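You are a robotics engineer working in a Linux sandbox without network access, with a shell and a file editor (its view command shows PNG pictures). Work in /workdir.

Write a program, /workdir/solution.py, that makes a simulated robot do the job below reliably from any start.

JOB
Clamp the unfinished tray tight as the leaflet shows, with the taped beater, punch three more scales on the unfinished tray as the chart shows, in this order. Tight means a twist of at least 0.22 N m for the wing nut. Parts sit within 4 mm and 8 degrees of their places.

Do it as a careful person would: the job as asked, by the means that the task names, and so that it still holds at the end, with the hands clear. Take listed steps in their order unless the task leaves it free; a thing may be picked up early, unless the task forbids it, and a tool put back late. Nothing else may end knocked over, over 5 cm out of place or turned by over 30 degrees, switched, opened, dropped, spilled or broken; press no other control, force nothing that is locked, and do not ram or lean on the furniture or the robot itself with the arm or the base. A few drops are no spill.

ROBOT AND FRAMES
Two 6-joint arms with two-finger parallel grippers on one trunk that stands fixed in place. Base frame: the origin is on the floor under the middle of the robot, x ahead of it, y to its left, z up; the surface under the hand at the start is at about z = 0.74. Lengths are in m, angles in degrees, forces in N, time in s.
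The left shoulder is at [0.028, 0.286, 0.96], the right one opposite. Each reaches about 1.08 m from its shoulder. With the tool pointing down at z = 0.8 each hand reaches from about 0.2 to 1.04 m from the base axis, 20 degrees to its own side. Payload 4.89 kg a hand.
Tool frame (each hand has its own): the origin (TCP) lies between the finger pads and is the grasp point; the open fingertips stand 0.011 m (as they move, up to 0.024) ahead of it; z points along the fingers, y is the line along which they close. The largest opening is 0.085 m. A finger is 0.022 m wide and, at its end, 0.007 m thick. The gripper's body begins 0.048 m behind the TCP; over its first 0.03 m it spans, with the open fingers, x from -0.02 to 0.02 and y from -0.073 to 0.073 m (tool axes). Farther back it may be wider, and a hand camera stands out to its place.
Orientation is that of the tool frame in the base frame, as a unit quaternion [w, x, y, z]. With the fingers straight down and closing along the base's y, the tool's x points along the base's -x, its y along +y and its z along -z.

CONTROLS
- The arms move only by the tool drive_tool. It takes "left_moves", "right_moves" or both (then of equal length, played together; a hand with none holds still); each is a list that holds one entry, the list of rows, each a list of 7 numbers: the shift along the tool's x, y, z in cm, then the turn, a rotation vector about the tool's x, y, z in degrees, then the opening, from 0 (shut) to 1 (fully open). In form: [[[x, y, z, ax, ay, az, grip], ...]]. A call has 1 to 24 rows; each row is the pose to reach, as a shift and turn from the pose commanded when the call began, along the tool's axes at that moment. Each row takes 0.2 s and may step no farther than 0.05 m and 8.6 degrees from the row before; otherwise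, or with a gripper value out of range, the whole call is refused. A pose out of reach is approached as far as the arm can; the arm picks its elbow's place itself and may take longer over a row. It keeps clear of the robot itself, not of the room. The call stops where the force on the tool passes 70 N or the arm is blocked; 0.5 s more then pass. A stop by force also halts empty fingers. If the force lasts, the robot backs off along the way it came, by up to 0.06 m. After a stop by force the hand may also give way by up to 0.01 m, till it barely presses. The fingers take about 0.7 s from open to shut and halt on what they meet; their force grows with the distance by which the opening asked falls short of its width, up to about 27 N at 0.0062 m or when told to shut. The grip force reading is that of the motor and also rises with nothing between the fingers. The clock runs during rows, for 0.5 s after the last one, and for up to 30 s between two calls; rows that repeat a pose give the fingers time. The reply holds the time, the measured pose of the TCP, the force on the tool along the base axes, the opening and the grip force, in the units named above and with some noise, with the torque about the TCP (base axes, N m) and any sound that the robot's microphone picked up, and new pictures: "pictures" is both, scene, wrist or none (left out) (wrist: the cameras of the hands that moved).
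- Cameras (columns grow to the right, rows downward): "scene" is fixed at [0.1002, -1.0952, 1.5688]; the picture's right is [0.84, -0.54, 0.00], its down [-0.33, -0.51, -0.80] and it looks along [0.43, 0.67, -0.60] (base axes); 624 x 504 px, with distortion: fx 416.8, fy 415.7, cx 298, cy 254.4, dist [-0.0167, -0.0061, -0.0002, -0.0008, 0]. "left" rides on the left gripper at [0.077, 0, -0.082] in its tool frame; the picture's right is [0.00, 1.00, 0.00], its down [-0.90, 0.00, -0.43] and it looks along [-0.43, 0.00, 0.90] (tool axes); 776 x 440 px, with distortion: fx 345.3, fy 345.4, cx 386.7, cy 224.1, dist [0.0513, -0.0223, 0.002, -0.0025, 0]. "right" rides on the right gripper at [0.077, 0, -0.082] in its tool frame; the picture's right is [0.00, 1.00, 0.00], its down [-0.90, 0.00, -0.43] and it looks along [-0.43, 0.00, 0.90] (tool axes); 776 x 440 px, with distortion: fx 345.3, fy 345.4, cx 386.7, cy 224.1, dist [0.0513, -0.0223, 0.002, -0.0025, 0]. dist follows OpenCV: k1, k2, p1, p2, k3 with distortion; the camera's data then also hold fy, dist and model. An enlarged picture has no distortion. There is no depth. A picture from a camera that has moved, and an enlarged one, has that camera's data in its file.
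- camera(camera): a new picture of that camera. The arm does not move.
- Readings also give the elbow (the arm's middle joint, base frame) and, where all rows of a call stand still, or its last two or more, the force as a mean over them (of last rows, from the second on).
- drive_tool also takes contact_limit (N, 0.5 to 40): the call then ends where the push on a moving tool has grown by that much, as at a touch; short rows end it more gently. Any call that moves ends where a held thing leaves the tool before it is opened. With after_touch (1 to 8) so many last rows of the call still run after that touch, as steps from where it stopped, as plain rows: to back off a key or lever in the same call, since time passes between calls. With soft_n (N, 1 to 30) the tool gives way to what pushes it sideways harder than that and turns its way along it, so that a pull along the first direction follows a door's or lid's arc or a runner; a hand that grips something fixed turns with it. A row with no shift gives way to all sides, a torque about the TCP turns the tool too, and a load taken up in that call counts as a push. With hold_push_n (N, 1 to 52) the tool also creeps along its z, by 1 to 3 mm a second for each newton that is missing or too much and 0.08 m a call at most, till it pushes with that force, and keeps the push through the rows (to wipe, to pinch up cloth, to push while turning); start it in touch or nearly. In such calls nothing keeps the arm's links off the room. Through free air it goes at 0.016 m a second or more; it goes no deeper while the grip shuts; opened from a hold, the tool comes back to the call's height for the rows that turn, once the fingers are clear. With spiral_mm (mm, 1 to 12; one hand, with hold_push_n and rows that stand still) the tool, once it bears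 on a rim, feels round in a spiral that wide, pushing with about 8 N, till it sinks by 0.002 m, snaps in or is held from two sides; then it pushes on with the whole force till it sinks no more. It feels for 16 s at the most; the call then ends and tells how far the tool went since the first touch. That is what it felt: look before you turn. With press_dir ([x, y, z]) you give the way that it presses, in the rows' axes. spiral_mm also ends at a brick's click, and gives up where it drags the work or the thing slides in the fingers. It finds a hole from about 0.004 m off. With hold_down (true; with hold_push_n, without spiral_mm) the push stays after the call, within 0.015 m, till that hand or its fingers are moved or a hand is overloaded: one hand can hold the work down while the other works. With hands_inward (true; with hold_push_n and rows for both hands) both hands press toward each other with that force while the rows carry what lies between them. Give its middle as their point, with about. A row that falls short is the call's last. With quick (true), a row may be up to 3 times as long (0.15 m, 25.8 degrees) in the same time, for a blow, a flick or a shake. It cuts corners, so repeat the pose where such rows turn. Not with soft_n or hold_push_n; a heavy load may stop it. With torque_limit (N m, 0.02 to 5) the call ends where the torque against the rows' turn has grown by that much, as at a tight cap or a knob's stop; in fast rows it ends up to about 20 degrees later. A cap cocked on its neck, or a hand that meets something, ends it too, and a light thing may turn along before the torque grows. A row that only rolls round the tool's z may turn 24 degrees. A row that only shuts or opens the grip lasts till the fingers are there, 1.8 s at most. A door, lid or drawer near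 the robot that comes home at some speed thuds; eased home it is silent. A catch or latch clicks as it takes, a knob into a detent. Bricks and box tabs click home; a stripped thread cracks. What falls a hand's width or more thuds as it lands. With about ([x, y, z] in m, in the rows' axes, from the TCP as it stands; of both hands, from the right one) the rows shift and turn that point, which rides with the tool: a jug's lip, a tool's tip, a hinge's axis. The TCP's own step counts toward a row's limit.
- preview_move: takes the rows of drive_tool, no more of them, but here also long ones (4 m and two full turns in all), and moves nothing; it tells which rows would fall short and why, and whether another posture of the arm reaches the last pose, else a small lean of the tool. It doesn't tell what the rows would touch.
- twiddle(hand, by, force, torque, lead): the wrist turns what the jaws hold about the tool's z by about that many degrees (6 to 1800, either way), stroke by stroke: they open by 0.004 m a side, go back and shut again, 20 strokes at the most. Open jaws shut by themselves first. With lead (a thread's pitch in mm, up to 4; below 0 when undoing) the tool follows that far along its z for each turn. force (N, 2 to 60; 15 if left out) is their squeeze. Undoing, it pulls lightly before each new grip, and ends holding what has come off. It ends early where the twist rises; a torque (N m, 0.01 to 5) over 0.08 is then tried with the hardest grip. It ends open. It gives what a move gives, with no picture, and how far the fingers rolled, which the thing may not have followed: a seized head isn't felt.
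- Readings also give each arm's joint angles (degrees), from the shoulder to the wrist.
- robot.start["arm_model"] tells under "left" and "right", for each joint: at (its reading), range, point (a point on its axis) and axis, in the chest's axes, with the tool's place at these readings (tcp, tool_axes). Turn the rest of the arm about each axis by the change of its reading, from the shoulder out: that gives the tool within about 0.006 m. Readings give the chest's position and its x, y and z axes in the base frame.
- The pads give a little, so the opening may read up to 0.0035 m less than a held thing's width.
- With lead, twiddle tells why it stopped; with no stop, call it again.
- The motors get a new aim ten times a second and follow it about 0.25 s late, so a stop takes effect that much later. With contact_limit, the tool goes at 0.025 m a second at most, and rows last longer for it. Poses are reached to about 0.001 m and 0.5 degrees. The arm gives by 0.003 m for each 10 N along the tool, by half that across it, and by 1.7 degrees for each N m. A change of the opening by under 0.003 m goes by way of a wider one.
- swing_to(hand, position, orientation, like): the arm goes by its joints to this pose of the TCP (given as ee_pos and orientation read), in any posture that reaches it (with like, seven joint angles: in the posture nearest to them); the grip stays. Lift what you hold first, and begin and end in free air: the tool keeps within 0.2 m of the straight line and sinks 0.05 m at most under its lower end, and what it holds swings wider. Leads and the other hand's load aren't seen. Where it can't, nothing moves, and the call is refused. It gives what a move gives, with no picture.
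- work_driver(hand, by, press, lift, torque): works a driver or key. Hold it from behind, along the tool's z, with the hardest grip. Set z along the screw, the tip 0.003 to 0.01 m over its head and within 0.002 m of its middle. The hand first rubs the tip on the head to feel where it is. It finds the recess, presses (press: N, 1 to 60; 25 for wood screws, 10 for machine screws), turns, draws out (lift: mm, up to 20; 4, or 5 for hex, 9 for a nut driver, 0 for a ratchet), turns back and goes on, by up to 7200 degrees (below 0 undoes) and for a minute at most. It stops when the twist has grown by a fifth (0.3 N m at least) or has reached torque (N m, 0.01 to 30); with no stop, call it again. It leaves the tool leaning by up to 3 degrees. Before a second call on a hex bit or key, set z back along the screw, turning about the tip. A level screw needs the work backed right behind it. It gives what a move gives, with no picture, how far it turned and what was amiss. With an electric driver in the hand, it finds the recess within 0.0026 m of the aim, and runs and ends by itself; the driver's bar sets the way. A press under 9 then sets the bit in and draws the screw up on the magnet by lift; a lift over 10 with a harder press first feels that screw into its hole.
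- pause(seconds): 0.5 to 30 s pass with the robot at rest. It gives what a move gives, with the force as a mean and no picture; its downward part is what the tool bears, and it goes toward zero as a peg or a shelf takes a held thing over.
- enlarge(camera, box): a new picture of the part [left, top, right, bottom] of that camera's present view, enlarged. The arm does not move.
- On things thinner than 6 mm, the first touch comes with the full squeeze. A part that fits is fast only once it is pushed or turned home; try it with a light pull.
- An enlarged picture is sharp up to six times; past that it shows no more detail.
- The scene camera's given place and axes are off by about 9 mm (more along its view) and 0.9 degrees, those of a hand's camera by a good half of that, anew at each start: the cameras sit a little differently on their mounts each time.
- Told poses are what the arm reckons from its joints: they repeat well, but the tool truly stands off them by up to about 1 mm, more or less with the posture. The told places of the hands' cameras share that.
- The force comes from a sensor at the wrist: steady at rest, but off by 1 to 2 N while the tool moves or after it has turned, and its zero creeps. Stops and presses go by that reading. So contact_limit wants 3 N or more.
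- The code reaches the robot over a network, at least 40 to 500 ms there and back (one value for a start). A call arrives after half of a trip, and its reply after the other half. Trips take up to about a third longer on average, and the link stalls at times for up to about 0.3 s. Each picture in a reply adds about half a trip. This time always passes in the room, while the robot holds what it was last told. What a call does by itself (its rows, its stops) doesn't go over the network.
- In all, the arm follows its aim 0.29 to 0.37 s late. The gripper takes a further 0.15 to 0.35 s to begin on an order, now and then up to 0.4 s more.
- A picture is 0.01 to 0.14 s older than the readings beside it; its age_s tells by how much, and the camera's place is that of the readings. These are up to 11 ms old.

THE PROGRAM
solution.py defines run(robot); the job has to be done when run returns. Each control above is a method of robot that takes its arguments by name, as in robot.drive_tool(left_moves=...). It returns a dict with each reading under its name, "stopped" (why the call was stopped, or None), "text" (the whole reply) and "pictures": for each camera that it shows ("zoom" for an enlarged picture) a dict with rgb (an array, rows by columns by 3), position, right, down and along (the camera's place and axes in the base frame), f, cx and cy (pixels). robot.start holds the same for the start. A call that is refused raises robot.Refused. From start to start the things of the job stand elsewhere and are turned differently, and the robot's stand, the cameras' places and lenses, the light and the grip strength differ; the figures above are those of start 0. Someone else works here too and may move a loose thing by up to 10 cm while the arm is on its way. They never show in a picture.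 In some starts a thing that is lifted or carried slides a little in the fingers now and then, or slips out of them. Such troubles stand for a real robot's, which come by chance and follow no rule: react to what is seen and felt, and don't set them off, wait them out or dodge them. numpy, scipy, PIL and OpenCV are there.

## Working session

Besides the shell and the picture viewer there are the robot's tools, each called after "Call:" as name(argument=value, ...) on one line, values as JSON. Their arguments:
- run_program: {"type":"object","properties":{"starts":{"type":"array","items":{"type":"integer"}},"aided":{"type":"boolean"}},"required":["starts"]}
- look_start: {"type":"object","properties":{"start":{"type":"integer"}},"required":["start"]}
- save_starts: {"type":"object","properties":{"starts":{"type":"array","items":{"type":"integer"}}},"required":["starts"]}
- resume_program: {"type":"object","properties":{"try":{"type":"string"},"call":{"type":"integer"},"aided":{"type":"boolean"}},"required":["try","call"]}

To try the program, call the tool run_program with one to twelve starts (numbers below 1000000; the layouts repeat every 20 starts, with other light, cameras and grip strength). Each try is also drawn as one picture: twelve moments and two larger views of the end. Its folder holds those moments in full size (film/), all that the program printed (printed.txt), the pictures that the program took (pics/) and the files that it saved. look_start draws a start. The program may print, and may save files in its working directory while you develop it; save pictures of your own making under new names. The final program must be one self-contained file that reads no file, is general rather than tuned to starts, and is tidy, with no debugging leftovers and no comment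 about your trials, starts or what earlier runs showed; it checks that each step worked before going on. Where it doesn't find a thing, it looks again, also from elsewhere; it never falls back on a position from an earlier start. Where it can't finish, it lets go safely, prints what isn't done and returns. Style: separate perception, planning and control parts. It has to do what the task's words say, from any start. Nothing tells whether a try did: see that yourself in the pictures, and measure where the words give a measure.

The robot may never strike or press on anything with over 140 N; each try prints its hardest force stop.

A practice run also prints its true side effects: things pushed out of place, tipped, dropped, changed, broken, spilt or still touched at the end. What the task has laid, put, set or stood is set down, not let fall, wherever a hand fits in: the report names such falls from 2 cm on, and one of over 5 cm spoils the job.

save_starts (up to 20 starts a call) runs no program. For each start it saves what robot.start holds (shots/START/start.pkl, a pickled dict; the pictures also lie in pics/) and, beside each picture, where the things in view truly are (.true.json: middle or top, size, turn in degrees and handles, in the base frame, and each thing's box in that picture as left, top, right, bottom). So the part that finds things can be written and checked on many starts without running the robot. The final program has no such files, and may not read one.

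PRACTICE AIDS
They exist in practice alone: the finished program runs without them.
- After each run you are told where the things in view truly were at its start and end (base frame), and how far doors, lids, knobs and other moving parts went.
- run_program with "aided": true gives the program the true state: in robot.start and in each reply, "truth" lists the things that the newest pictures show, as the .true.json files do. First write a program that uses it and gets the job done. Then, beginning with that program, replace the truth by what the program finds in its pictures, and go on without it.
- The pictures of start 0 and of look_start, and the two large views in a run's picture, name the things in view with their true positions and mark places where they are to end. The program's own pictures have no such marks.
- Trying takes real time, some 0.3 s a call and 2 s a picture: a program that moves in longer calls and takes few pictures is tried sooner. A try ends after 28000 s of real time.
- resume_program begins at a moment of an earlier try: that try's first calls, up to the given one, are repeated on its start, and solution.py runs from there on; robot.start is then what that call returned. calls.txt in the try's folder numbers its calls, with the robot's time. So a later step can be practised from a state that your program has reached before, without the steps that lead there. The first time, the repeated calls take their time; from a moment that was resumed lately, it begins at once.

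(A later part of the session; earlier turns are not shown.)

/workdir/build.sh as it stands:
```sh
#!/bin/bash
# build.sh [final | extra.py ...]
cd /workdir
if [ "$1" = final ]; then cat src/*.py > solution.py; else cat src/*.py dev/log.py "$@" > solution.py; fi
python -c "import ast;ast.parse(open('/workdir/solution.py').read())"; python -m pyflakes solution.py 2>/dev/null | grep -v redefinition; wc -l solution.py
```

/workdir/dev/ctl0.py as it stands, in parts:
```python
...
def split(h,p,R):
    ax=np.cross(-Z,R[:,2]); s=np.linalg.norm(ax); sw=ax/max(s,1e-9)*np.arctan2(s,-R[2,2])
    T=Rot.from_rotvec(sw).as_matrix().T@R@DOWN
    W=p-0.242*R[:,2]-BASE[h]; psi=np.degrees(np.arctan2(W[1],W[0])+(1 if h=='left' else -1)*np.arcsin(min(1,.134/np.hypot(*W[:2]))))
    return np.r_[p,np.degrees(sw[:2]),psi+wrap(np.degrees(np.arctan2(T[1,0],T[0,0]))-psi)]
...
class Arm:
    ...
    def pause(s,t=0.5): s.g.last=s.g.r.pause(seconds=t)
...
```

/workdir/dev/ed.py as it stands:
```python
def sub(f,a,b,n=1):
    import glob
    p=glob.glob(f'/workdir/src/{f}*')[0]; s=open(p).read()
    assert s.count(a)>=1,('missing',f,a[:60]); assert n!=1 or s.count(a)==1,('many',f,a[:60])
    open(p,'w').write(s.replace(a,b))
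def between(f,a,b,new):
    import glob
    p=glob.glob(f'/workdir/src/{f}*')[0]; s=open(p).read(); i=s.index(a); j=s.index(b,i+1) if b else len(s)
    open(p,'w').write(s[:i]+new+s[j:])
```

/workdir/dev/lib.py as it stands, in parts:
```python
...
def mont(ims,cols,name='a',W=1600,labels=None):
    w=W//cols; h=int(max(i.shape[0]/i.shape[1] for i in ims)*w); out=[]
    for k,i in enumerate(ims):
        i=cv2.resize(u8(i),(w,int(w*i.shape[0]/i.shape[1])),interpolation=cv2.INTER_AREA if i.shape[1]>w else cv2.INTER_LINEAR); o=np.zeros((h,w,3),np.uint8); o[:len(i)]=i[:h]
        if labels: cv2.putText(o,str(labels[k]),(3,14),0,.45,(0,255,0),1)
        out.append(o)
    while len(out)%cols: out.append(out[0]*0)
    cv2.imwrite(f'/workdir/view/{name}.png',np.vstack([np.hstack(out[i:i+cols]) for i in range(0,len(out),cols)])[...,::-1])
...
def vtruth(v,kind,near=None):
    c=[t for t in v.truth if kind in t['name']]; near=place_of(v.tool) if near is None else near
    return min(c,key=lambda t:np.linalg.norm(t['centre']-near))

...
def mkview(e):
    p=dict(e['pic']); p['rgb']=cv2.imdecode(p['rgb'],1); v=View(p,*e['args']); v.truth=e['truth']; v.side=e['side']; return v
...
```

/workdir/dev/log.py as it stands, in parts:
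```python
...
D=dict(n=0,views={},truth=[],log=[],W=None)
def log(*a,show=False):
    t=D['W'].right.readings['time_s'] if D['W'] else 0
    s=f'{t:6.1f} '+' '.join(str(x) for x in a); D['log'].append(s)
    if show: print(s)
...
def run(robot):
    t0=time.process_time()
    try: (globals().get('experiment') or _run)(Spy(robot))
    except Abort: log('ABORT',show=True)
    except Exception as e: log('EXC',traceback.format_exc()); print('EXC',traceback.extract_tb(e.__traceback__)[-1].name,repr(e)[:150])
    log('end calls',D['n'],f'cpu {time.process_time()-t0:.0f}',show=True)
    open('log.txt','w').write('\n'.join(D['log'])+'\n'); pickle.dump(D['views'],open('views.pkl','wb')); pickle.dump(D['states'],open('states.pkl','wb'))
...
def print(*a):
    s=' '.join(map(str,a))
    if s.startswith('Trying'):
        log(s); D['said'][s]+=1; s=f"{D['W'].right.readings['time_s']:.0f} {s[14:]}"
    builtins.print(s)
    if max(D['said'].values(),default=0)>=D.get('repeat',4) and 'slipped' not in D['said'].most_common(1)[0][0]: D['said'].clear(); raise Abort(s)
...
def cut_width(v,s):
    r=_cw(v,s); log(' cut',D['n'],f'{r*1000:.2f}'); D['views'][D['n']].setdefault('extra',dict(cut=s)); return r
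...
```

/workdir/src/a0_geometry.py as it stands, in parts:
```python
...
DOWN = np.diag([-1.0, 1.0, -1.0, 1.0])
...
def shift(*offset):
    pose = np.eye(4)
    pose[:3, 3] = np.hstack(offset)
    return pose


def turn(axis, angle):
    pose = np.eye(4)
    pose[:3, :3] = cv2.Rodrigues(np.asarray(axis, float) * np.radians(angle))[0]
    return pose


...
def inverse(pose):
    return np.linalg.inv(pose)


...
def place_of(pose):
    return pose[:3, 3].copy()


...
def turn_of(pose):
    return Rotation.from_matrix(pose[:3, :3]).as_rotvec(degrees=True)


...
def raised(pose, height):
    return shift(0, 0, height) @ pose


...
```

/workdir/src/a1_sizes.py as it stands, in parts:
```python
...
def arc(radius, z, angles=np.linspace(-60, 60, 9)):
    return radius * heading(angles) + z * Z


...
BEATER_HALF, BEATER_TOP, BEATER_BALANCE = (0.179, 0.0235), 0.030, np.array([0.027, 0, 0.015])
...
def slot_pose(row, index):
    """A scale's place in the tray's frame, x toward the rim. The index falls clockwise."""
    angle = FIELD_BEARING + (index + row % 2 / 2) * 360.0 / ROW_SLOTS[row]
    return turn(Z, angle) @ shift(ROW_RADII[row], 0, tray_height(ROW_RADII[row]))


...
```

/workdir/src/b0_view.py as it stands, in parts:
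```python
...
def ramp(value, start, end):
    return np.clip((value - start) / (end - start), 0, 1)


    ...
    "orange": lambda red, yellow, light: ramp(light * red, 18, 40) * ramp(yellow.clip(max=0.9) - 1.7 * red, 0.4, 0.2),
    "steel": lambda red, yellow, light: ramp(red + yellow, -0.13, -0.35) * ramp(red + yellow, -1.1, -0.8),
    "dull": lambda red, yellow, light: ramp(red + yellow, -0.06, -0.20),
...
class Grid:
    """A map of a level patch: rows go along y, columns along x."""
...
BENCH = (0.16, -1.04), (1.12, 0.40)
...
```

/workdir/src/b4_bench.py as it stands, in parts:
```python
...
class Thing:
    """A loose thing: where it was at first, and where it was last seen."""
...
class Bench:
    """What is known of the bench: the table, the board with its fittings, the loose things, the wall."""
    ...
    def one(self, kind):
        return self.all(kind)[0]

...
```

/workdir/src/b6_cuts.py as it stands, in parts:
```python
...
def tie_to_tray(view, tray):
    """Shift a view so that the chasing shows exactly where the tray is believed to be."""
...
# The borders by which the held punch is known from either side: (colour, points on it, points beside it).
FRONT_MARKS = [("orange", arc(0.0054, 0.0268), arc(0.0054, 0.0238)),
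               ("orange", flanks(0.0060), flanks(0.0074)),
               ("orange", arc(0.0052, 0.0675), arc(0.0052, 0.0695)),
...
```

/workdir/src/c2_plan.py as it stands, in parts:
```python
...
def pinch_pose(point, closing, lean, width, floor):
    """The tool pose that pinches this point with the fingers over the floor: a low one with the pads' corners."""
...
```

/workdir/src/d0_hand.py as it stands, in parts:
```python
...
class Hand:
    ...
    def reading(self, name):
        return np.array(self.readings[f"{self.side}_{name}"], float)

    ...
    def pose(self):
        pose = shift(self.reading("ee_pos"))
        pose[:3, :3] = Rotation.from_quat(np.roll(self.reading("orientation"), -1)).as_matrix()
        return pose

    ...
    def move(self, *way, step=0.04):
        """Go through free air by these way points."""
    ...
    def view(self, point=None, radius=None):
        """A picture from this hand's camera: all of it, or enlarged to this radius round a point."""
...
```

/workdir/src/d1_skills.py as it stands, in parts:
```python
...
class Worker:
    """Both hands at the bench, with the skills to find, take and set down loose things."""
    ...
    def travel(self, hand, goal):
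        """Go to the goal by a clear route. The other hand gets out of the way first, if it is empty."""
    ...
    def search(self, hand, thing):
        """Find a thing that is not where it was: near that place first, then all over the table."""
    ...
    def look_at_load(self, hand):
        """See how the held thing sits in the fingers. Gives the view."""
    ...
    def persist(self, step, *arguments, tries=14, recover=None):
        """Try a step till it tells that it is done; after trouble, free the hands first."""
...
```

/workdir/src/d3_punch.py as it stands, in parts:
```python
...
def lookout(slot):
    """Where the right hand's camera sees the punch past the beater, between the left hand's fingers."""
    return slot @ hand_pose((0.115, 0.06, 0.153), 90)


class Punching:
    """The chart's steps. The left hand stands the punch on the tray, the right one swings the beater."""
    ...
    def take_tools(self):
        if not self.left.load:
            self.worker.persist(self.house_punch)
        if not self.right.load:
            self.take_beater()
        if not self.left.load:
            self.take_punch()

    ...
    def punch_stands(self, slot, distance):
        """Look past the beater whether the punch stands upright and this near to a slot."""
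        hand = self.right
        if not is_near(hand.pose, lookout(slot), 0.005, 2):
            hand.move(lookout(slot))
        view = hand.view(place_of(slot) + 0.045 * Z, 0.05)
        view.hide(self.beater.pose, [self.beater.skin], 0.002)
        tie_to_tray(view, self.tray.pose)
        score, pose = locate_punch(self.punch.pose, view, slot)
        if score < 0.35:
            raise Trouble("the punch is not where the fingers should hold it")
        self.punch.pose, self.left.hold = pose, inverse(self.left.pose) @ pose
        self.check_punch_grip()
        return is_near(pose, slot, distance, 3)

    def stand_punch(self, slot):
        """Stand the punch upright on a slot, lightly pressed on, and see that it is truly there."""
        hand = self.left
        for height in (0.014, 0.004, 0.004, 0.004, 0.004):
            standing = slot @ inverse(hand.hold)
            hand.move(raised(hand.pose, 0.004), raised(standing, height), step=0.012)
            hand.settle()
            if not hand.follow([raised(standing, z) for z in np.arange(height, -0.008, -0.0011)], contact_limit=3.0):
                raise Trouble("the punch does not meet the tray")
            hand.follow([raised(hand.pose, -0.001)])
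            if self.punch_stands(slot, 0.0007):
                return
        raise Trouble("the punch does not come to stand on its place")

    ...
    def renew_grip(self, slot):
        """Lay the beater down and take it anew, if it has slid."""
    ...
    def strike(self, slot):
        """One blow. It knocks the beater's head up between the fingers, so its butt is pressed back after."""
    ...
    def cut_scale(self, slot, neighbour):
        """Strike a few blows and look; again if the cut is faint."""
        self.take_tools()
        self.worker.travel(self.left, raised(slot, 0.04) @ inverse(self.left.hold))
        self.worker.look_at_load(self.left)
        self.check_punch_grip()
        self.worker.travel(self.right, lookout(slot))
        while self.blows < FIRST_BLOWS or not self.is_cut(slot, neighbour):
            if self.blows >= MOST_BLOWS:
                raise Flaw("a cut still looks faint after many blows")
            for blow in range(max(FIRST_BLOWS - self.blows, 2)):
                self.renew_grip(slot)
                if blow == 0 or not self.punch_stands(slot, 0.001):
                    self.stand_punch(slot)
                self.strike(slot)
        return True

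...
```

```bash
cd /workdir/dev; export OMP_NUM_THREADS=1; python - <<'E'
from ed import *
sub('b0','''    "steel": lambda''','''    "dim orange": lambda red, yellow, light: ramp(red - 0.25 * yellow, 0, 0.25) * ramp(light, 25, 50),
    "steel": lambda''')
sub('b6','''FRONT_MARKS = [("orange", arc(0.0054, 0.0268), arc(0.0054, 0.0238)),
               ("orange", flanks''','''FRONT_MARKS = [("dim orange", arc(0.0054, 0.0268), arc(0.0054, 0.0238)),
               ("dim orange", flanks''')
sub('d3','if score < 0.35:','if score < 0.28:')
E
cat ../src/b5_read.py; python - <<'E'
import glob,re,collections,numpy as np
S=collections.defaultdict(list)
for d in glob.glob('/workdir/runs/0[45][8931]_start*'):
    if '043' in d or '041' in d: continue
    for l in open(d+'/log.txt'):
        m=re.search(r' (confirm|inspect) \d+ (\w+) (\S+) (\S)',l)
        if m and m[4]=='(' and '!' not in l: S[m[1],m[2]].append((float(m[3]),d[14:].replace('_start','/')))
for k,v in sorted(S.items()): print(k,len(v),sorted(v)[:4])
E
```

```text
# ---- Reading the bench ----------------------------------------------------------------

COUNTS = {"tray": 1, "pad": 1, "beater": 1, "strap": 2, "nut": 2}
COARSE, FINE = (0.012, 0.006, 0.003), (0.0015, 0.001)


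def candidates(bench, thing, views, region):
    """Where in this region a thing may lie: on the table, on the board, or on a round thing."""
    if thing.kind in SMALL:
        return small_candidates(bench, thing, views, region)
    if thing.kind == "beater":
        return [entry for entry in [find_beater(bench, thing, views, region)] if entry[0] > 0.3]
    feet = ring(0.06, 0, 6)[:, :2]
    region = region[0] - max(BULKS[thing.kind]), region[1] + max(BULKS[thing.kind])

    def ground(xy):
        return np.max([bench.ground(xy + foot, (thing,)) for foot in feet], 0)

    found = find(thing.kind, views, region, ground, lambda points: bench.vacant(points, (thing,)))
    return [entry for entry in found if entry[0] > 0.12]


def read_bench(views):
    """The bench as the survey shows it. A thing that does not show is marked as lost."""
    boards, punches = find("board", views), find("standing punch", views)
    if not boards or not punches or boards[0][0] < 0.35:
        return None
    board, grid = boards[0][1], Grid(*BENCH, 0.005)
    top, hidden = map_table(views, grid)
    bench = Bench(shift(place_of(board)) @ turn(Z, wrap(yaw_of(board), 180)), grid, top)
    block = shift(punches[0][1][:2, 3], TABLE) @ turn(Z, yaw_of(bench.board))
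    bench.block = fit(SHAPES["block"], block, best_views(views, "block", block), (0.005, 0.003, *FINE))
    bench.things.append(Thing("punch", raised(bench.block, HOLE_FLOOR)))
    for kind, count in COUNTS.items():
        if kind == "strap":
            bench.note_tall_things(hidden)
        least = 0.15 if kind == "tray" else 0.3
        poses = [pose for score, pose in find(kind, views, vacant=bench.vacant) if score > least]
        for k in range(count):
            thing = Thing(kind, poses[k] if k < len(poses) else board)
            thing.lost = k >= len(poses)
            if kind in ("tray", "beater"):
                nearest = best_views(views, kind, thing.pose, 3)
                thing.pose = ranked(refit(kind, pose, nearest) for pose in lookalikes(kind, thing.pose))[0][1]
            bench.things.append(thing)
    return bench


def locate_studs(studs, sightings, mount, far=0.47):
    """The studs' places, and the mount turned about a far point so that the near views agree too."""
    terms, offsets = [], []
    for k, (stud, views) in enumerate(zip(studs, sightings)):
        for view in views:
            seen = fit(SHAPES["stud"], stud, [view], (0.003, 0.0015, 0.0008), np.array([0.003, 0.003, 0, 0, 0, 0]))
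            terms.append(np.c_[np.eye(2, 4, 2 * k), view.tool[:2, :2]])
            offsets.append((seen - stud)[:2, 3])
    *errors, bias = np.linalg.lstsq(np.vstack(terms), np.hstack(offsets), rcond=None)[0].reshape(3, 2)
    nudge = np.cross(Z, bias @ CAMERA[:2, :3]) / (far - sightings[0][0].depth(place_of(studs[0])))
    return ([shift(error, 0) @ stud for error, stud in zip(errors, studs)],
            mount @ screw(np.r_[far * Z, nudge]) @ shift(-far * Z))


def sleeve_shows(pose, view):
    """How clearly the sleeve of a punch that stands in its hole shows there, however it leans."""
    facing = shift(place_of(pose)) @ turn(Z, bearing(place_of(view.pose) - place_of(pose)))
    sleeve = moved(facing, box((0.006,), (-0.003, 0, 0.003), (0.044, 0.052, 0.060)))
    return float(sample(view.colour("orange"), view.project(sleeve + ring(0.001, 0, 6)[:, None])).mean(1).max())


def refit(kind, pose, views, freedom=LEVEL):
    """A thing's exact pose near the believed one, and how well it fits there."""
    if kind == "tray":
        return fit_tray(pose, views, freedom)
    if is_standing(kind, pose):
        return min(sleeve_shows(pose, view) for view in views), pose
    pose = fit(SHAPES[kind], pose, views, COARSE + FINE, freedom * NO_SPIN if kind in ROUND else freedom)
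    if kind == "beater":
        weight = max(view.shows(moved(pose, TAPE)) for view in views) ** 2 / 2
        scores = likeness(SHAPES["tape"], pose, views), contrast(SHAPES[kind], pose, views)
        return np.dot(scores, (weight, 1 - weight)), pose
    return likeness(SHAPES[kind], pose, views), pose


def lookalikes(kind, pose):
    """This pose and those that its colours hardly tell from it: the beater turned or rolled about its tape."""
    if kind != "beater":
        return [pose]
    flat = pose @ shift(TAPE.mean(0)) @ turn(X, -90 * is_on_edge(kind, pose))
    return [flat @ turn(Z, yaw) @ turn(X, roll) @ shift(-TAPE.mean(0)) for roll in (0, 90) for yaw in (0, 180)]


def landmark(kind, pose):
    """The point by which a thing is looked for."""
    return middle_of("tape" if kind == "beater" else kind, pose)


def find_tape(bench, views, region):
    """The place in this region at which the most of a blue patch shows in all the views."""
    places = np.vstack([Grid(*region, 0.006).points(TABLE + height) for height in np.arange(0.015, 0.2, 0.008)])
    hits, seen = 0.0, 0.5
    for view in views:
        pixels, width = view.project(places), 0.02 / view.pixel_size(places.mean((0, 1)))
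        hits = hits + np.sqrt(sample(blur(view.colour("blue") * view.clear, width), pixels))
        seen = seen + sample(view.clear, pixels) / 2 + 0.5
    places = places.reshape(-1, 3)
    return places[((hits / seen).ravel() * (bench.gaps(places, bench.all("beater")) > 0)).argmax()]


def find_beater(bench, beater, views, region):
    """How the beater lies or leans with its tape in this region: (score, pose)."""
    tape, freedom, place = SHAPES["tape"], FREE * NO_ROLL, shift(find_tape(bench, views, region))
    poses = [fit(tape, place @ turn(Z, yaw) @ shift(-TAPE.mean(0)), views, (0.02, *COARSE), freedom, place @ turn(Z, yaw))
             for yaw in range(0, 180, 20)]
    score, pose = ranked((likeness(tape, one, views), one) for one in poses)[0]
    if score < 0.15:
        return 0.0, pose
    for _ in range(2):
        score, pose = ranked(refit("beater", one, views, freedom) for one in lookalikes("beater", pose))[0]
    level = refit("beater", at_rest(bench, beater, pose), views)
    return level if level[0] > score - 0.03 else (score, pose)


def recheck(bench, thing, view):
    """The same from a hand close over it. One that leans far sees too flatly to measure anew."""
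    kind, pose = thing.kind, thing.pose
    if kind == "tray":
        return 1.6 * settle_tray(pose, [view])[0], pose
    if lies_loose(kind, pose):
        views = masked_views(bench, thing, [view], bench.over_tray(thing.middle()))
        poses = [fit(SHAPES[kind], pose, views, reaches) for reaches in (SHARP, COARSE + FINE)]
        score, seen = ranked(zip(np.add(crispness(kind, poses, views), (0.04, 0)), poses))[0]
    else:
        score, seen = refit(kind, pose, [view])
    return score, pose if tilt_of(view.pose) < 125 and is_near(seen, pose, 0.005, 10) else seen


def examine(bench, thing, guess, views):
    """From close views, how a thing lies at a guessed place: level in one of its ways, or leaning."""
    kind, middle, size = thing.kind, landmark(thing.kind, guess), max(BULKS[thing.kind]) + 0.04
    if not views:
        return 0.0, guess
    if is_standing(kind, guess):
        return refit(kind, guess, views)
    if kind in SMALL:
        return locate_small(bench, thing, middle, views)
    if kind == "beater":
        return find_beater(bench, thing, views, (middle - 0.1, middle + 0.1))
    starts = [guess] + [pose for _, pose in candidates(bench, thing, views, (middle - 0.04, middle + 0.04))[:1]]
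    level = ranked(refit(kind, start, views) for start in starts)[0]
    leaning = refit(kind, fit(SHAPES[kind], level[1], views, (size / 5, size / 8), FREE), views, FREE)
    rise = middle_of(kind, leaning[1])[2] - middle_of(kind, level[1])[2]
    return leaning if leaning[0] > level[0] + 0.03 and abs(rise) > 0.002 else level


def refit_held(kind, pose, view):
    """A held thing's pose. It can slide along the pads and turn between them; a wide one also sags."""
    if kind == "beater":
        return locate_beater(pose, view)
    if kind == "punch":
        score, seen = locate_held_punch(pose, view)
        return pose @ shift(Z * place_of(inverse(pose) @ seen)) if score > 0.3 else None
    shape = SHAPES[kind]
    sag = np.array([0, 0, 0, 0.05 * (kind == "pad"), 0, 0])
    poses = [fit(shape, pose, [view], FINE, np.array([0.001, 0.001, 0, 0, 0, 0])),
             fit(shape, pose, [view], COARSE + FINE, BETWEEN_PADS + sag, view.tool)]
    kept, slid = crispness(kind, poses, [view]) if kind in SMALL else [likeness(shape, one, [view]) for one in poses]
    return poses[slid > kept + 0.05]


def wing_pose(pose, view):
    """The pose of a nut on its stud, however its wings stand, and how well it fits."""
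    spin = np.array([0.001, 0.001, 0, 0, 0, 0.5])
    return ranked(refit("nut", pose @ turn(Z, yaw), [view], spin) for yaw in range(0, 180, 30))[0]


('confirm', 'beater') 247 [(0.45, '048/86'), (0.47, '051/129'), (0.48, '049/104'), (0.5, '048/89')]
('confirm', 'nut') 219 [(0.47, '053/139'), (0.48, '053/139'), (0.75, '053/138'), (0.76, '053/134')]
('confirm', 'pad') 92 [(0.63, '049/98'), (0.65, '049/98'), (0.7, '049/98'), (0.73, '048/92')]
('confirm', 'punch') 184 [(0.58, '053/138'), (0.78, '053/139'), (0.81, '049/94'), (1.0, '048/80')]
('confirm', 'strap') 315 [(0.66, '051/127'), (0.68, '049/106'), (0.68, '049/95'), (0.68, '051/127')]
('confirm', 'tray') 47 [(0.48, '053/142'), (0.51, '048/82'), (0.84, '048/92'), (0.84, '049/107')]
('inspect', 'beater') 67 [(0.45, '049/94'), (0.48, '049/102'), (0.48, '049/102'), (0.49, '049/94')]
('inspect', 'nut') 11 [(0.71, '053/139'), (0.76, '048/84'), (0.76, '053/139'), (0.79, '048/84')]
('inspect', 'pad') 7 [(0.74, '049/98'), (0.9, '049/98'), (0.92, '049/98'), (0.94, '048/83')]
('inspect', 'punch') 4 [(0.58, '053/139'), (0.72, '053/138'), (0.77, '049/94'), (0.83, '049/94')]
('inspect', 'strap') 14 [(0.81, '051/110'), (0.88, '049/95'), (0.89, '051/127'), (0.9, '048/89')]
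('inspect', 'tray') 151 [(1.06, '048/85'), (1.06, '049/104'), (1.07, '051/100'), (1.08, '048/92')]
```

```bash
cd /workdir/dev; export OMP_NUM_THREADS=1; grep checkpoint ../runs/053_start138/log.txt | grep tools; sed -n '437,441p' ../runs/053_start138/calls.txt; head -3 ../runs/053_start138/calls.txt; python - <<'E'
from ed import *
sub('d3','''        for height in (0.014, 0.004, 0.004, 0.004, 0.004):
            standing = slot @ inverse(hand.hold)
''','''        for attempt, leeway in enumerate((0.0007, 0.0007, 0.001, 0.0013, 0.0016)):
            standing, height = slot @ inverse(hand.hold), 0.004 if attempt else 0.014
''')
sub('d3','if self.punch_stands(slot, 0.0007):','if self.punch_stands(slot, leeway):')
sub('d3','not self.punch_stands(slot, 0.001):','not self.punch_stands(slot, 0.0012):')
E
cat > x8.py <<'E'
def restore(robot,run,name):
    s=int(run.split('start')[1]); st=pickle.load(open(f'/workdir/shots/{s%20}/start.pkl','rb')); now=robot.pause(seconds=.5)
    robot.start={**st,**{k:v for k,v in now.items() if k!='pictures'}}
    w=Worker(robot); S=pickle.load(open(f'/workdir/runs/{run}/states.pkl','rb'))[name]; d=dict(S['bench'])
    b=Bench(d['board'],Grid(*BENCH,.005),d.pop('inland')); T=d.pop('things'); b.__dict__.update(d); w.bench=b
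    for t in T: b.things.append(Thing(t['kind'],t['pose'])); b.things[-1].__dict__.update(t,handled=True)
    for h in(w.left,w.right): h.__dict__.update(S['hands'][h.side]); h.load=h.load and b.one(h.load)
    return w
def experiment(robot):
    w=restore(robot,'053_start138','tools439'); P=Punching(w); D['cap']=2300; D['repeat']=9
    P.level_hold=inverse(pinch_pose(BEATER_TOP/2*Z-.02*X,Y,0,.047,.0025))
    for k,(dx,lean) in enumerate(SPOTS):
        ideal=P.tray.pose@slot_pose(3,-9-.6*k); slot=ideal@shift(dx/1000,0,0)@turn(Y,lean); out=[]
        def step():
            P.take_tools(); w.travel(P.left,raised(slot,.04)@inverse(P.left.hold)); w.look_at_load(P.left); w.travel(P.right,lookout(slot))
            while len(out)<3 and not (out and out[-1][-1]>.6):
                P.renew_grip(slot); P.stand_punch(slot); off=1000*(inverse(ideal)@P.punch.pose)[0,3]
                z=[t for t in D['truth'] if 'punch' in t['name']][0]['centre'][2]; zl=P.left.pose[2,3]+P.left.reading('ft_force')[2]*.0002
                P.strike(slot); P.left.move(slot@shift(0,0,.03)@inverse(P.left.hold),step=.015); v=P.left.view(place_of(slot),.014); tie_to_tray(v,P.tray.pose)
                out.append((round(float(off),1),float(z),round(float(zl),4),round(1000*cut_width(v,slot),2)))
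            return True
        w.persist(step,recover=P.put_tools_down); log(dx,lean,out,show=True)
SPOTS=[(1.5,0),(-1.5,0),(0,0),(3,0),(-3,0),(1.5,-4)]
E
cd ..; ./build.sh dev/x8.py; grep -n "reads no\|open(" dev/log.py | head -3
```

```text
1018.7 == checkpoint tools357 357
1092.7 == checkpoint tools388 388
1202.5 == checkpoint tools439 439
1427.2 == checkpoint tools544 544
1646.5 == checkpoint tools653 653
1730.8 == checkpoint tools687 687
2002.0 == checkpoint tools793 793
2145.4 == checkpoint tools860 860
2231.9 == checkpoint tools894 894
437 1200.2 s drive_tool
438 1202.5 s drive_tool
439 1203.0 s enlarge
440 1205.2 s drive_tool
441 1205.7 s enlarge
1 3.5 s drive_tool
2 6.2 s drive_tool
3 6.7 s camera
2827 solution.py
68:    open('log.txt','w').write('\n'.join(D['log'])+'\n'); pickle.dump(D['views'],open('views.pkl','wb')); pickle.dump(D['states'],open('states.pkl','wb'))
```

Call:
resume_program(try="053_start138", call=439, aided=true)

```text
start 138: the program ran to its end; ended at 1989 s after 362 calls; force stops 0; side effects: bench punch is still touched; the machine was left at fault (fault bench tray); picture: runs/054_start138/film.png
truly, at the start (base frame, m): ring pad middle [0.721, -0.067, 0.747], turned -32.0 degrees; unfinished tray middle [0.635, -0.497, 0.761], turned 80.0 degrees; clamp strap middle [0.334, 0.08, 0.746], turned -134.0 degrees; clamp strap middle [0.377, -0.367, 0.746], turned 129.0 degrees; wing nut middle [0.343, -0.141, 0.753], turned -134.0 degrees; wing nut middle [0.331, -0.197, 0.753], turned 5.0 degrees; taped beater middle [0.584, 0.199, 0.755], turned -2.0 degrees; orange punch middle [0.689, 0.08, 0.796], turned 0.0 degrees
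truly, at the end (base frame, m): ring pad middle [0.505, -0.08, 0.777], turned -33.0 degrees; unfinished tray middle [0.505, -0.08, 0.805], turned -90.0 degrees; clamp strap middle [0.505, 0.098, 0.832], turned -90.0 degrees; clamp strap middle [0.506, -0.258, 0.832], turned 90.0 degrees; wing nut middle [0.505, -0.259, 0.851], turned -129.0 degrees; wing nut middle [0.505, 0.099, 0.851], turned -90.0 degrees; taped beater middle [0.364, -0.247, 0.942], turned -62.0 degrees; orange punch middle [0.421, -0.125, 0.872], turned -152.0 degrees
1314.7 1.5 0 [(1.2, 0.844, 0.8664, 0.0), (1.7, 0.844, 0.8669, 0.29), (1.9, 0.844, 0.8667, 0.78)]
1386.6 -1.5 0 [(-1.7, 0.843, 0.8661, 0.29), (-1.6, 0.843, 0.8663, 0.73)]
1472 the beater slipped out of the fingers.
1653.8 0 0 [(-0.4, 0.844, 0.8665, 0.29), (-0.3, 0.843, 0.8634, 0.29), (-0.4, 0.843, 0.8642, 0.29)]
1807.5 3 0 [(2.4, 0.844, 0.8646, 0.0), (3.0, 0.844, 0.865, 0.0), (2.7, 0.844, 0.8649, 0.0)]
1923.4 -3 0 [(-2.7, 0.843, 0.8641, 0.29), (-3.0, 0.843, 0.8643, 0.73)]
1987.9 1.5 -4 [(1.3, 0.843, 0.8639, 0.24), (1.7, 0.843, 0.8641, 0.68)]
1987.9 end calls 362 cpu 39
```

```bash
cd /workdir/dev; export OMP_NUM_THREADS=1; python - <<'E'
from lib import *
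E=pickle.load(open('/workdir/runs/054_start138/views.pkl','rb'))
ks=[k for k,e in E.items() if 'cut' in e.get('extra',{})]
mont([mkview(E[k]).rgb for k in ks],5,labels=ks,W=1800)
E
grep " punch [0-9]\| strike \| cut " ../runs/054_start138/log.txt | sed 's/moved.*err/err/' | awk '$1>1386 && $1<1655' | cut -c1-130
```

```text
1386.6  cut 88 0.73
1401.8  punch 97 0.57 off [-1.   0.4 -0. ] err[ 0.6  0.4 -1. ] yaw0.2 tilt 0.2/0 F [-0.4  0.4  3.3]
1410.1  punch 102 0.59 off [ 0.4  0.8 -0. ] err[ 0.2  0.5 -1. ] yaw-0.4 tilt 0.7/0 F [0.2 0.6 2.5]
1418.2  punch 107 0.54 off [-0.4 -0.2  0. ] err[ 0.8  1.1 -1. ] yaw0.1 tilt 0.3/0 F [-0.3 -0.1  3.3]
1436.0 strike 113 
1438.1  cut 115 0.29
1501.1  confirm 142 punch 1.00 (690.0,80.5,748.0 y-44.7 t0.0) err[ 1.  -0.5  0. ] yaw0.3 tilt 0.0/2 
1569.6  confirm 168 punch 1.00 (690.0,80.5,748.0 y-44.7 t0.0) err[ 1.  -0.5  0. ] yaw0.3 tilt 0.0/2 
1605.7  punch 185 0.67 off [-0.3  0.4  0. ] err[-0.3  0.2 -0. ] yaw0.1 tilt 2.4/2 F [-0.5  0.7  3.2]
1622.0 strike 190 
1624.2  cut 192 0.29
1635.2  punch 198 0.61 off [-0.4 -0.2  0. ] err[ 0.2  0.8 -0. ] yaw0.2 tilt 0.7/0 F [ 0.7 -0.3  2.9]
1651.6 strike 203 
1653.8  cut 205 0.29
```

View /workdir/view/a.png

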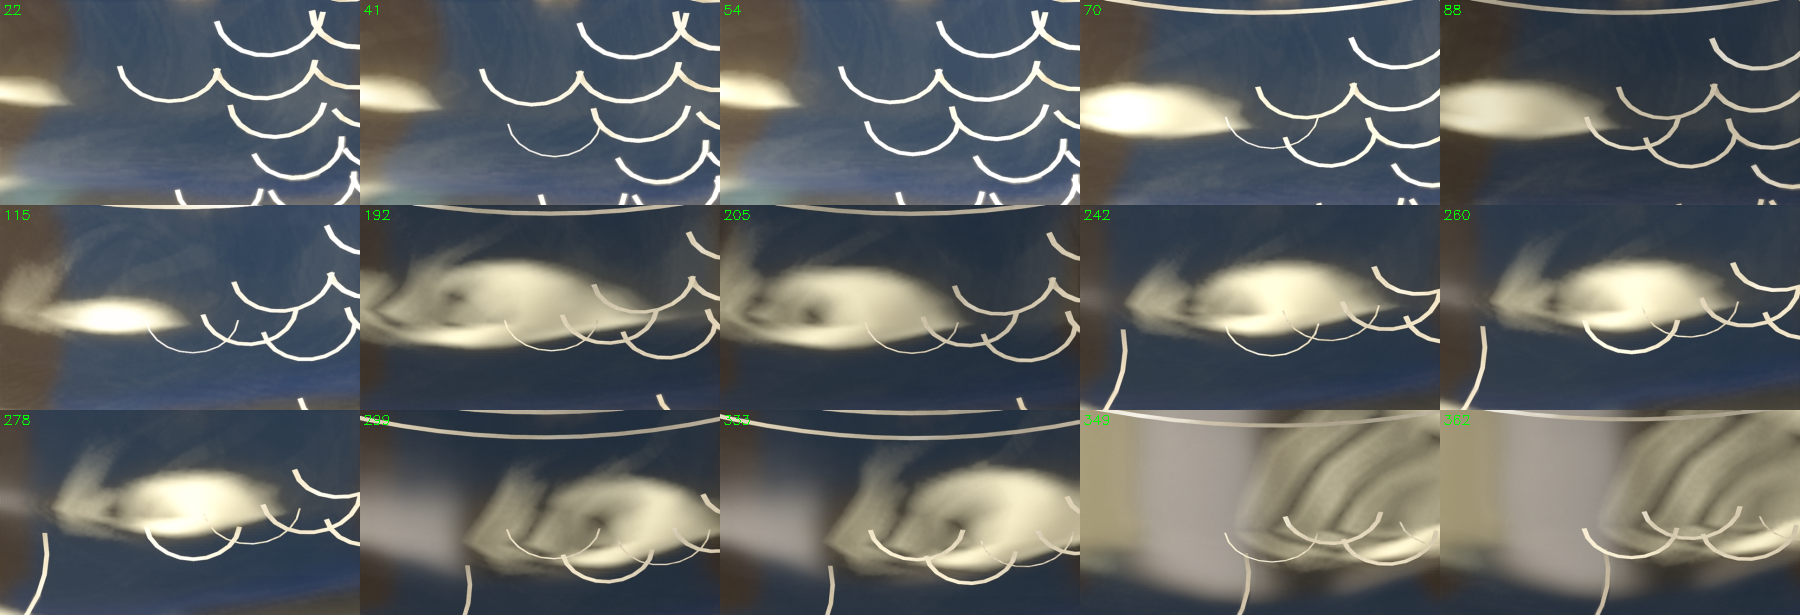

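```bash
cd /workdir/dev; export OMP_NUM_THREADS=1; cat > t53.py <<'E'
from lib import *
import re
def blows(run,labels):
    E=pickle.load(open(f'/workdir/runs/{run}/views.pkl','rb')); log=open(f'/workdir/runs/{run}/log.txt').read()
    T={int(l.split()[0]):float(l.split()[1]) for l in open(f'/workdir/runs/{run}/calls.txt') if l[0].isdigit()}
    S=[int(n) for n in re.findall(r' strike (\d+)',log)][-len(labels):]
    for n,lab in zip(S,labels):
        k=max(k for k in E if k<n and 'slot' in E[k].get('extra',{})); e=E[k]; v=mkview(e); th=dict(e['things']); slot=e['extra']['slot']
        g=inverse(th['beater'])@v.tool; F=re.search(r' punch %d .*tilt (\S+) F \[(.*?)\]'%k,log)
        t=vtruth(v,'punch'); tb=vtruth(v,'beater'); Lp=e['extra']['holder']
        k2=min([j for j in E if j>n and E[j]['side']=='right' and 'slot' in E[j].get('extra',{})],default=k); g2=inverse(dict(E[k2]['things'])['beater'])@mkview(E[k2]).tool
        print(run[4:],n,lab,'calls',n-k,'grip',(place_of(g)*1000).round(1),turn_of(g@DOWN).round(1),'after',(place_of(g2)*1000).round(1),'w %.1f'%(v.opening*1000),'F',(np.array(F[2].split(),float)@slot[:3,:3]).round(1),F[1],'Lz %.1f'%(1000*Lp[2,3]-795),'Lw %.1f'%(1000*e['extra']['width']))
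blows('054_start138','-++++'+'+--'+'++?++++')
blows('053_start138','???--'); blows('049_start97','????--?+'); blows('048_start81','---++')
E
python t53.py
```

```text
start138 20 - calls 5 grip [-24.4   0.3  28.1] [ 0.  -0.1 -0.1] after [-27.3   0.3  28.6] w 46.7 F [-0.  -0.4  2.8] 0.1/0 Lz 70.8 Lw 12.5
start138 39 + calls 6 grip [-27.3   0.3  28.6] [-0.1 -0.7 -0. ] after [-29.1   0.1  28.7] w 46.7 F [-0.5 -0.4  3.2] 0.1/0 Lz 71.3 Lw 12.5
start138 52 + calls 5 grip [-29.1   0.1  28.7] [ 0.  -1.1 -0.1] after [-30.3   0.1  29.5] w 46.7 F [-0.  -0.3  2.8] 0.7/0 Lz 71.1 Lw 12.5
start138 68 + calls 5 grip [-30.3   0.1  29.5] [-0.  -2.2 -0.1] after [-30.4   0.3  32. ] w 46.7 F [-0.2 -0.9  2.8] 0.1/0 Lz 70.5 Lw 12.5
start138 86 + calls 5 grip [-30.4   0.3  32. ] [ 0.1 -2.3 -0. ] after [-31.2   0.3  31.7] w 46.7 F [-0.6 -0.3  3.2] 0.4/0 Lz 70.7 Lw 12.5
start138 113 + calls 6 grip [-31.2   0.3  31.7] [ 0.1 -2.8 -0.1] after [-22.9   0.5  26.1] w 46.7 F [ 0.3 -0.1  3.3] 0.3/0 Lz 70.8 Lw 12.5
start138 190 - calls 5 grip [-22.9   0.5  26.1] [ 0.  -7.   0.1] after [-21.5   0.3  30.9] w 46.7 F [-0.1 -0.9  3.2] 2.4/2 Lz 67.8 Lw 12.5
start138 203 - calls 5 grip [-21.5   0.3  30.9] [ 0.  -1.2  0. ] after [-20.    0.2  24.7] w 46.7 F [-0.3  0.7  2.9] 0.7/0 Lz 68.6 Lw 12.5
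start138 240 + calls 5 grip [-20.    0.3  24.7] [ 0.2 -0.5 -0.2] after [-20.4  -0.   24.1] w 46.7 F [ 0.4 -0.3  2.6] 0.2/0 Lz 69.1 Lw 12.5
start138 258 + calls 5 grip [-20.4  -0.   24.1] [ 0.2  2.4 -0.2] after [-22.6   0.1  25.5] w 46.7 F [-0.3 -0.8  2.9] 0.4/0 Lz 69.4 Lw 12.5
start138 276 ? calls 5 grip [-22.6   0.1  25.5] [ 0.1  1.1 -0.3] after [-21.1  -0.   28.5] w 46.7 F [-0.3 -0.8  1.6] 0.5/1 Lz 69.6 Lw 12.5
start138 297 + calls 5 grip [-21.1  -0.   28.5] [ 0.2 -1.  -0.3] after [-19.7   0.3  24.6] w 46.7 F [ 0.2 -0.7  3. ] 0.4/0 Lz 68.5 Lw 12.5
start138 331 + calls 5 grip [-19.7   0.3  24.6] [ 0.2 -0.3 -0.2] after [-21.3   0.2  26. ] w 46.7 F [ 0.7 -0.3  3.5] 0.4/0 Lz 68.6 Lw 12.5
start138 347 + calls 5 grip [-21.3   0.2  26. ] [ 0.3  1.2 -0.1] after [-19.5   0.3  29.3] w 46.7 F [-0.6  1.3  2.7] 4.4/4 Lz 68.4 Lw 12.5
start138 360 + calls 5 grip [-19.5   0.3  29.3] [ 0.3 -0.6 -0.1] after [-19.5   0.3  29.3] w 46.7 F [-0.3 -0.7  2.8] 4.5/4 Lz 68.5 Lw 12.5
start138 458 ? calls 5 grip [-24.4   0.2  27.9] [ 0.  -0.  -0.1] after [-26.1   0.2  28.6] w 46.7 F [-0.1 -1.   2.7] 0.3/0 Lz 70.6 Lw 12.5
start138 465 ? calls 5 grip [-26.1   0.2  28.6] [ 0.  -0.1 -0.1] after [-27.7   0.2  28.2] w 46.7 F [-1.2 -0.4  3.9] 0.8/1 Lz 70.5 Lw 12.5
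start138 472 ? calls 5 grip [-27.7   0.2  28.2] [ 0.  -0.4 -0.1] after [-28.2   0.3  30.3] w 46.7 F [-1.5 -0.3  3.6] 0.9/1 Lz 70.5 Lw 12.5
start138 585 - calls 5 grip [-19.4   0.5  24.9] [ 0.  -0.4  0.3] after [-19.4   0.6  28.7] w 46.7 F [-0.9 -0.1  2.8] 0.3/0 Lz 68.5 Lw 12.5
start138 592 - calls 5 grip [-19.4   0.6  28.7] [ 0.1 -0.7  0.3] after [-21.2   0.6  28.8] w 46.7 F [-0.3  0.1  3.3] 0.4/0 Lz 68.3 Lw 12.5
start97 457 ? calls 5 grip [-25.2   0.5  29. ] [ 0.1 -1.3  0.1] after [-26.1   0.3  30.4] w 46.8 F [ 0.5 -0.3  2.7] 0.3/0 Lz 70.8 Lw 12.4
start97 464 ? calls 5 grip [-26.1   0.3  30.4] [ 0.1 -2.2  0. ] after [-20.    0.3  25.3] w 46.8 F [-0.5 -0.9  2.4] 0.4/1 Lz 70.7 Lw 12.4
start97 558 ? calls 5 grip [-20.    0.3  25.3] [-0.  -0.1  0.2] after [-23.1   0.6  28.9] w 46.8 F [ 0.2 -1.2  2.7] 0.4/1 Lz 69.8 Lw 12.4
start97 565 ? calls 5 grip [-23.1   0.6  28.9] [-0.1 -0.7  0.4] after [-26.    0.5  32.2] w 46.8 F [-0.3 -0.1  3.7] 0.7/1 Lz 69.8 Lw 12.4
start97 582 - calls 5 grip [-26.    0.5  32.2] [ 0.1 -3.5  0.4] after [-27.    0.5  29.9] w 46.8 F [-0.4  0.   2.7] 0.3/1 Lz 70.1 Lw 12.4
start97 589 - calls 5 grip [-27.    0.5  29.9] [ 0.  -2.   0.3] after [-28.4   0.6  29.5] w 46.8 F [-1.1  0.3  2.8] 0.5/1 Lz 70.0 Lw 12.4
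start97 617 ? calls 6 grip [-28.4   0.6  29.5] [-0.  -1.5  0.3] after [-29.3   0.5  29.1] w 46.8 F [ 0.1 -0.4  3.4] 0.2/0 Lz 70.1 Lw 12.4
start97 625 + calls 6 grip [-29.3   0.5  29.1] [-0.1 -1.1  0.3] after [-29.3   0.5  29.1] w 46.8 F [-1.3  1.   3.6] 0.3/0 Lz 70.1 Lw 12.4
start81 410 - calls 5 grip [-16.2  -0.1  29.5] [-0.  -0.7 -0.2] after [-17.4   0.2  31.8] w 46.8 F [-0.  -0.6  2.7] 0.3/1 Lz 68.8 Lw 12.4
start81 417 - calls 5 grip [-17.4   0.2  31.8] [ 0.  -2.8 -0.1] after [-20.5   0.1  25.4] w 46.8 F [-0.7  0.4  3.4] 0.2/1 Lz 68.9 Lw 12.4
start81 439 - calls 5 grip [-20.5   0.1  25.4] [ 0.  -0.3 -0.1] after [-21.6   0.   25.7] w 46.8 F [-0.2  0.3  0.9] 0.6/1 Lz 69.0 Lw 12.4
start81 456 + calls 5 grip [-21.6   0.   25.7] [-0.   0.9 -0.1] after [-24.1   0.1  28. ] w 46.8 F [ 0.4 -0.4  2.6] 0.3/1 Lz 69.1 Lw 12.4
start81 463 + calls 5 grip [-24.1   0.1  28. ] [ 0.1 -1.3 -0. ] after [-24.1   0.1  28. ] w 46.8 F [ 0.1 -0.2  3.4] 0.5/1 Lz 69.0 Lw 12.4
```

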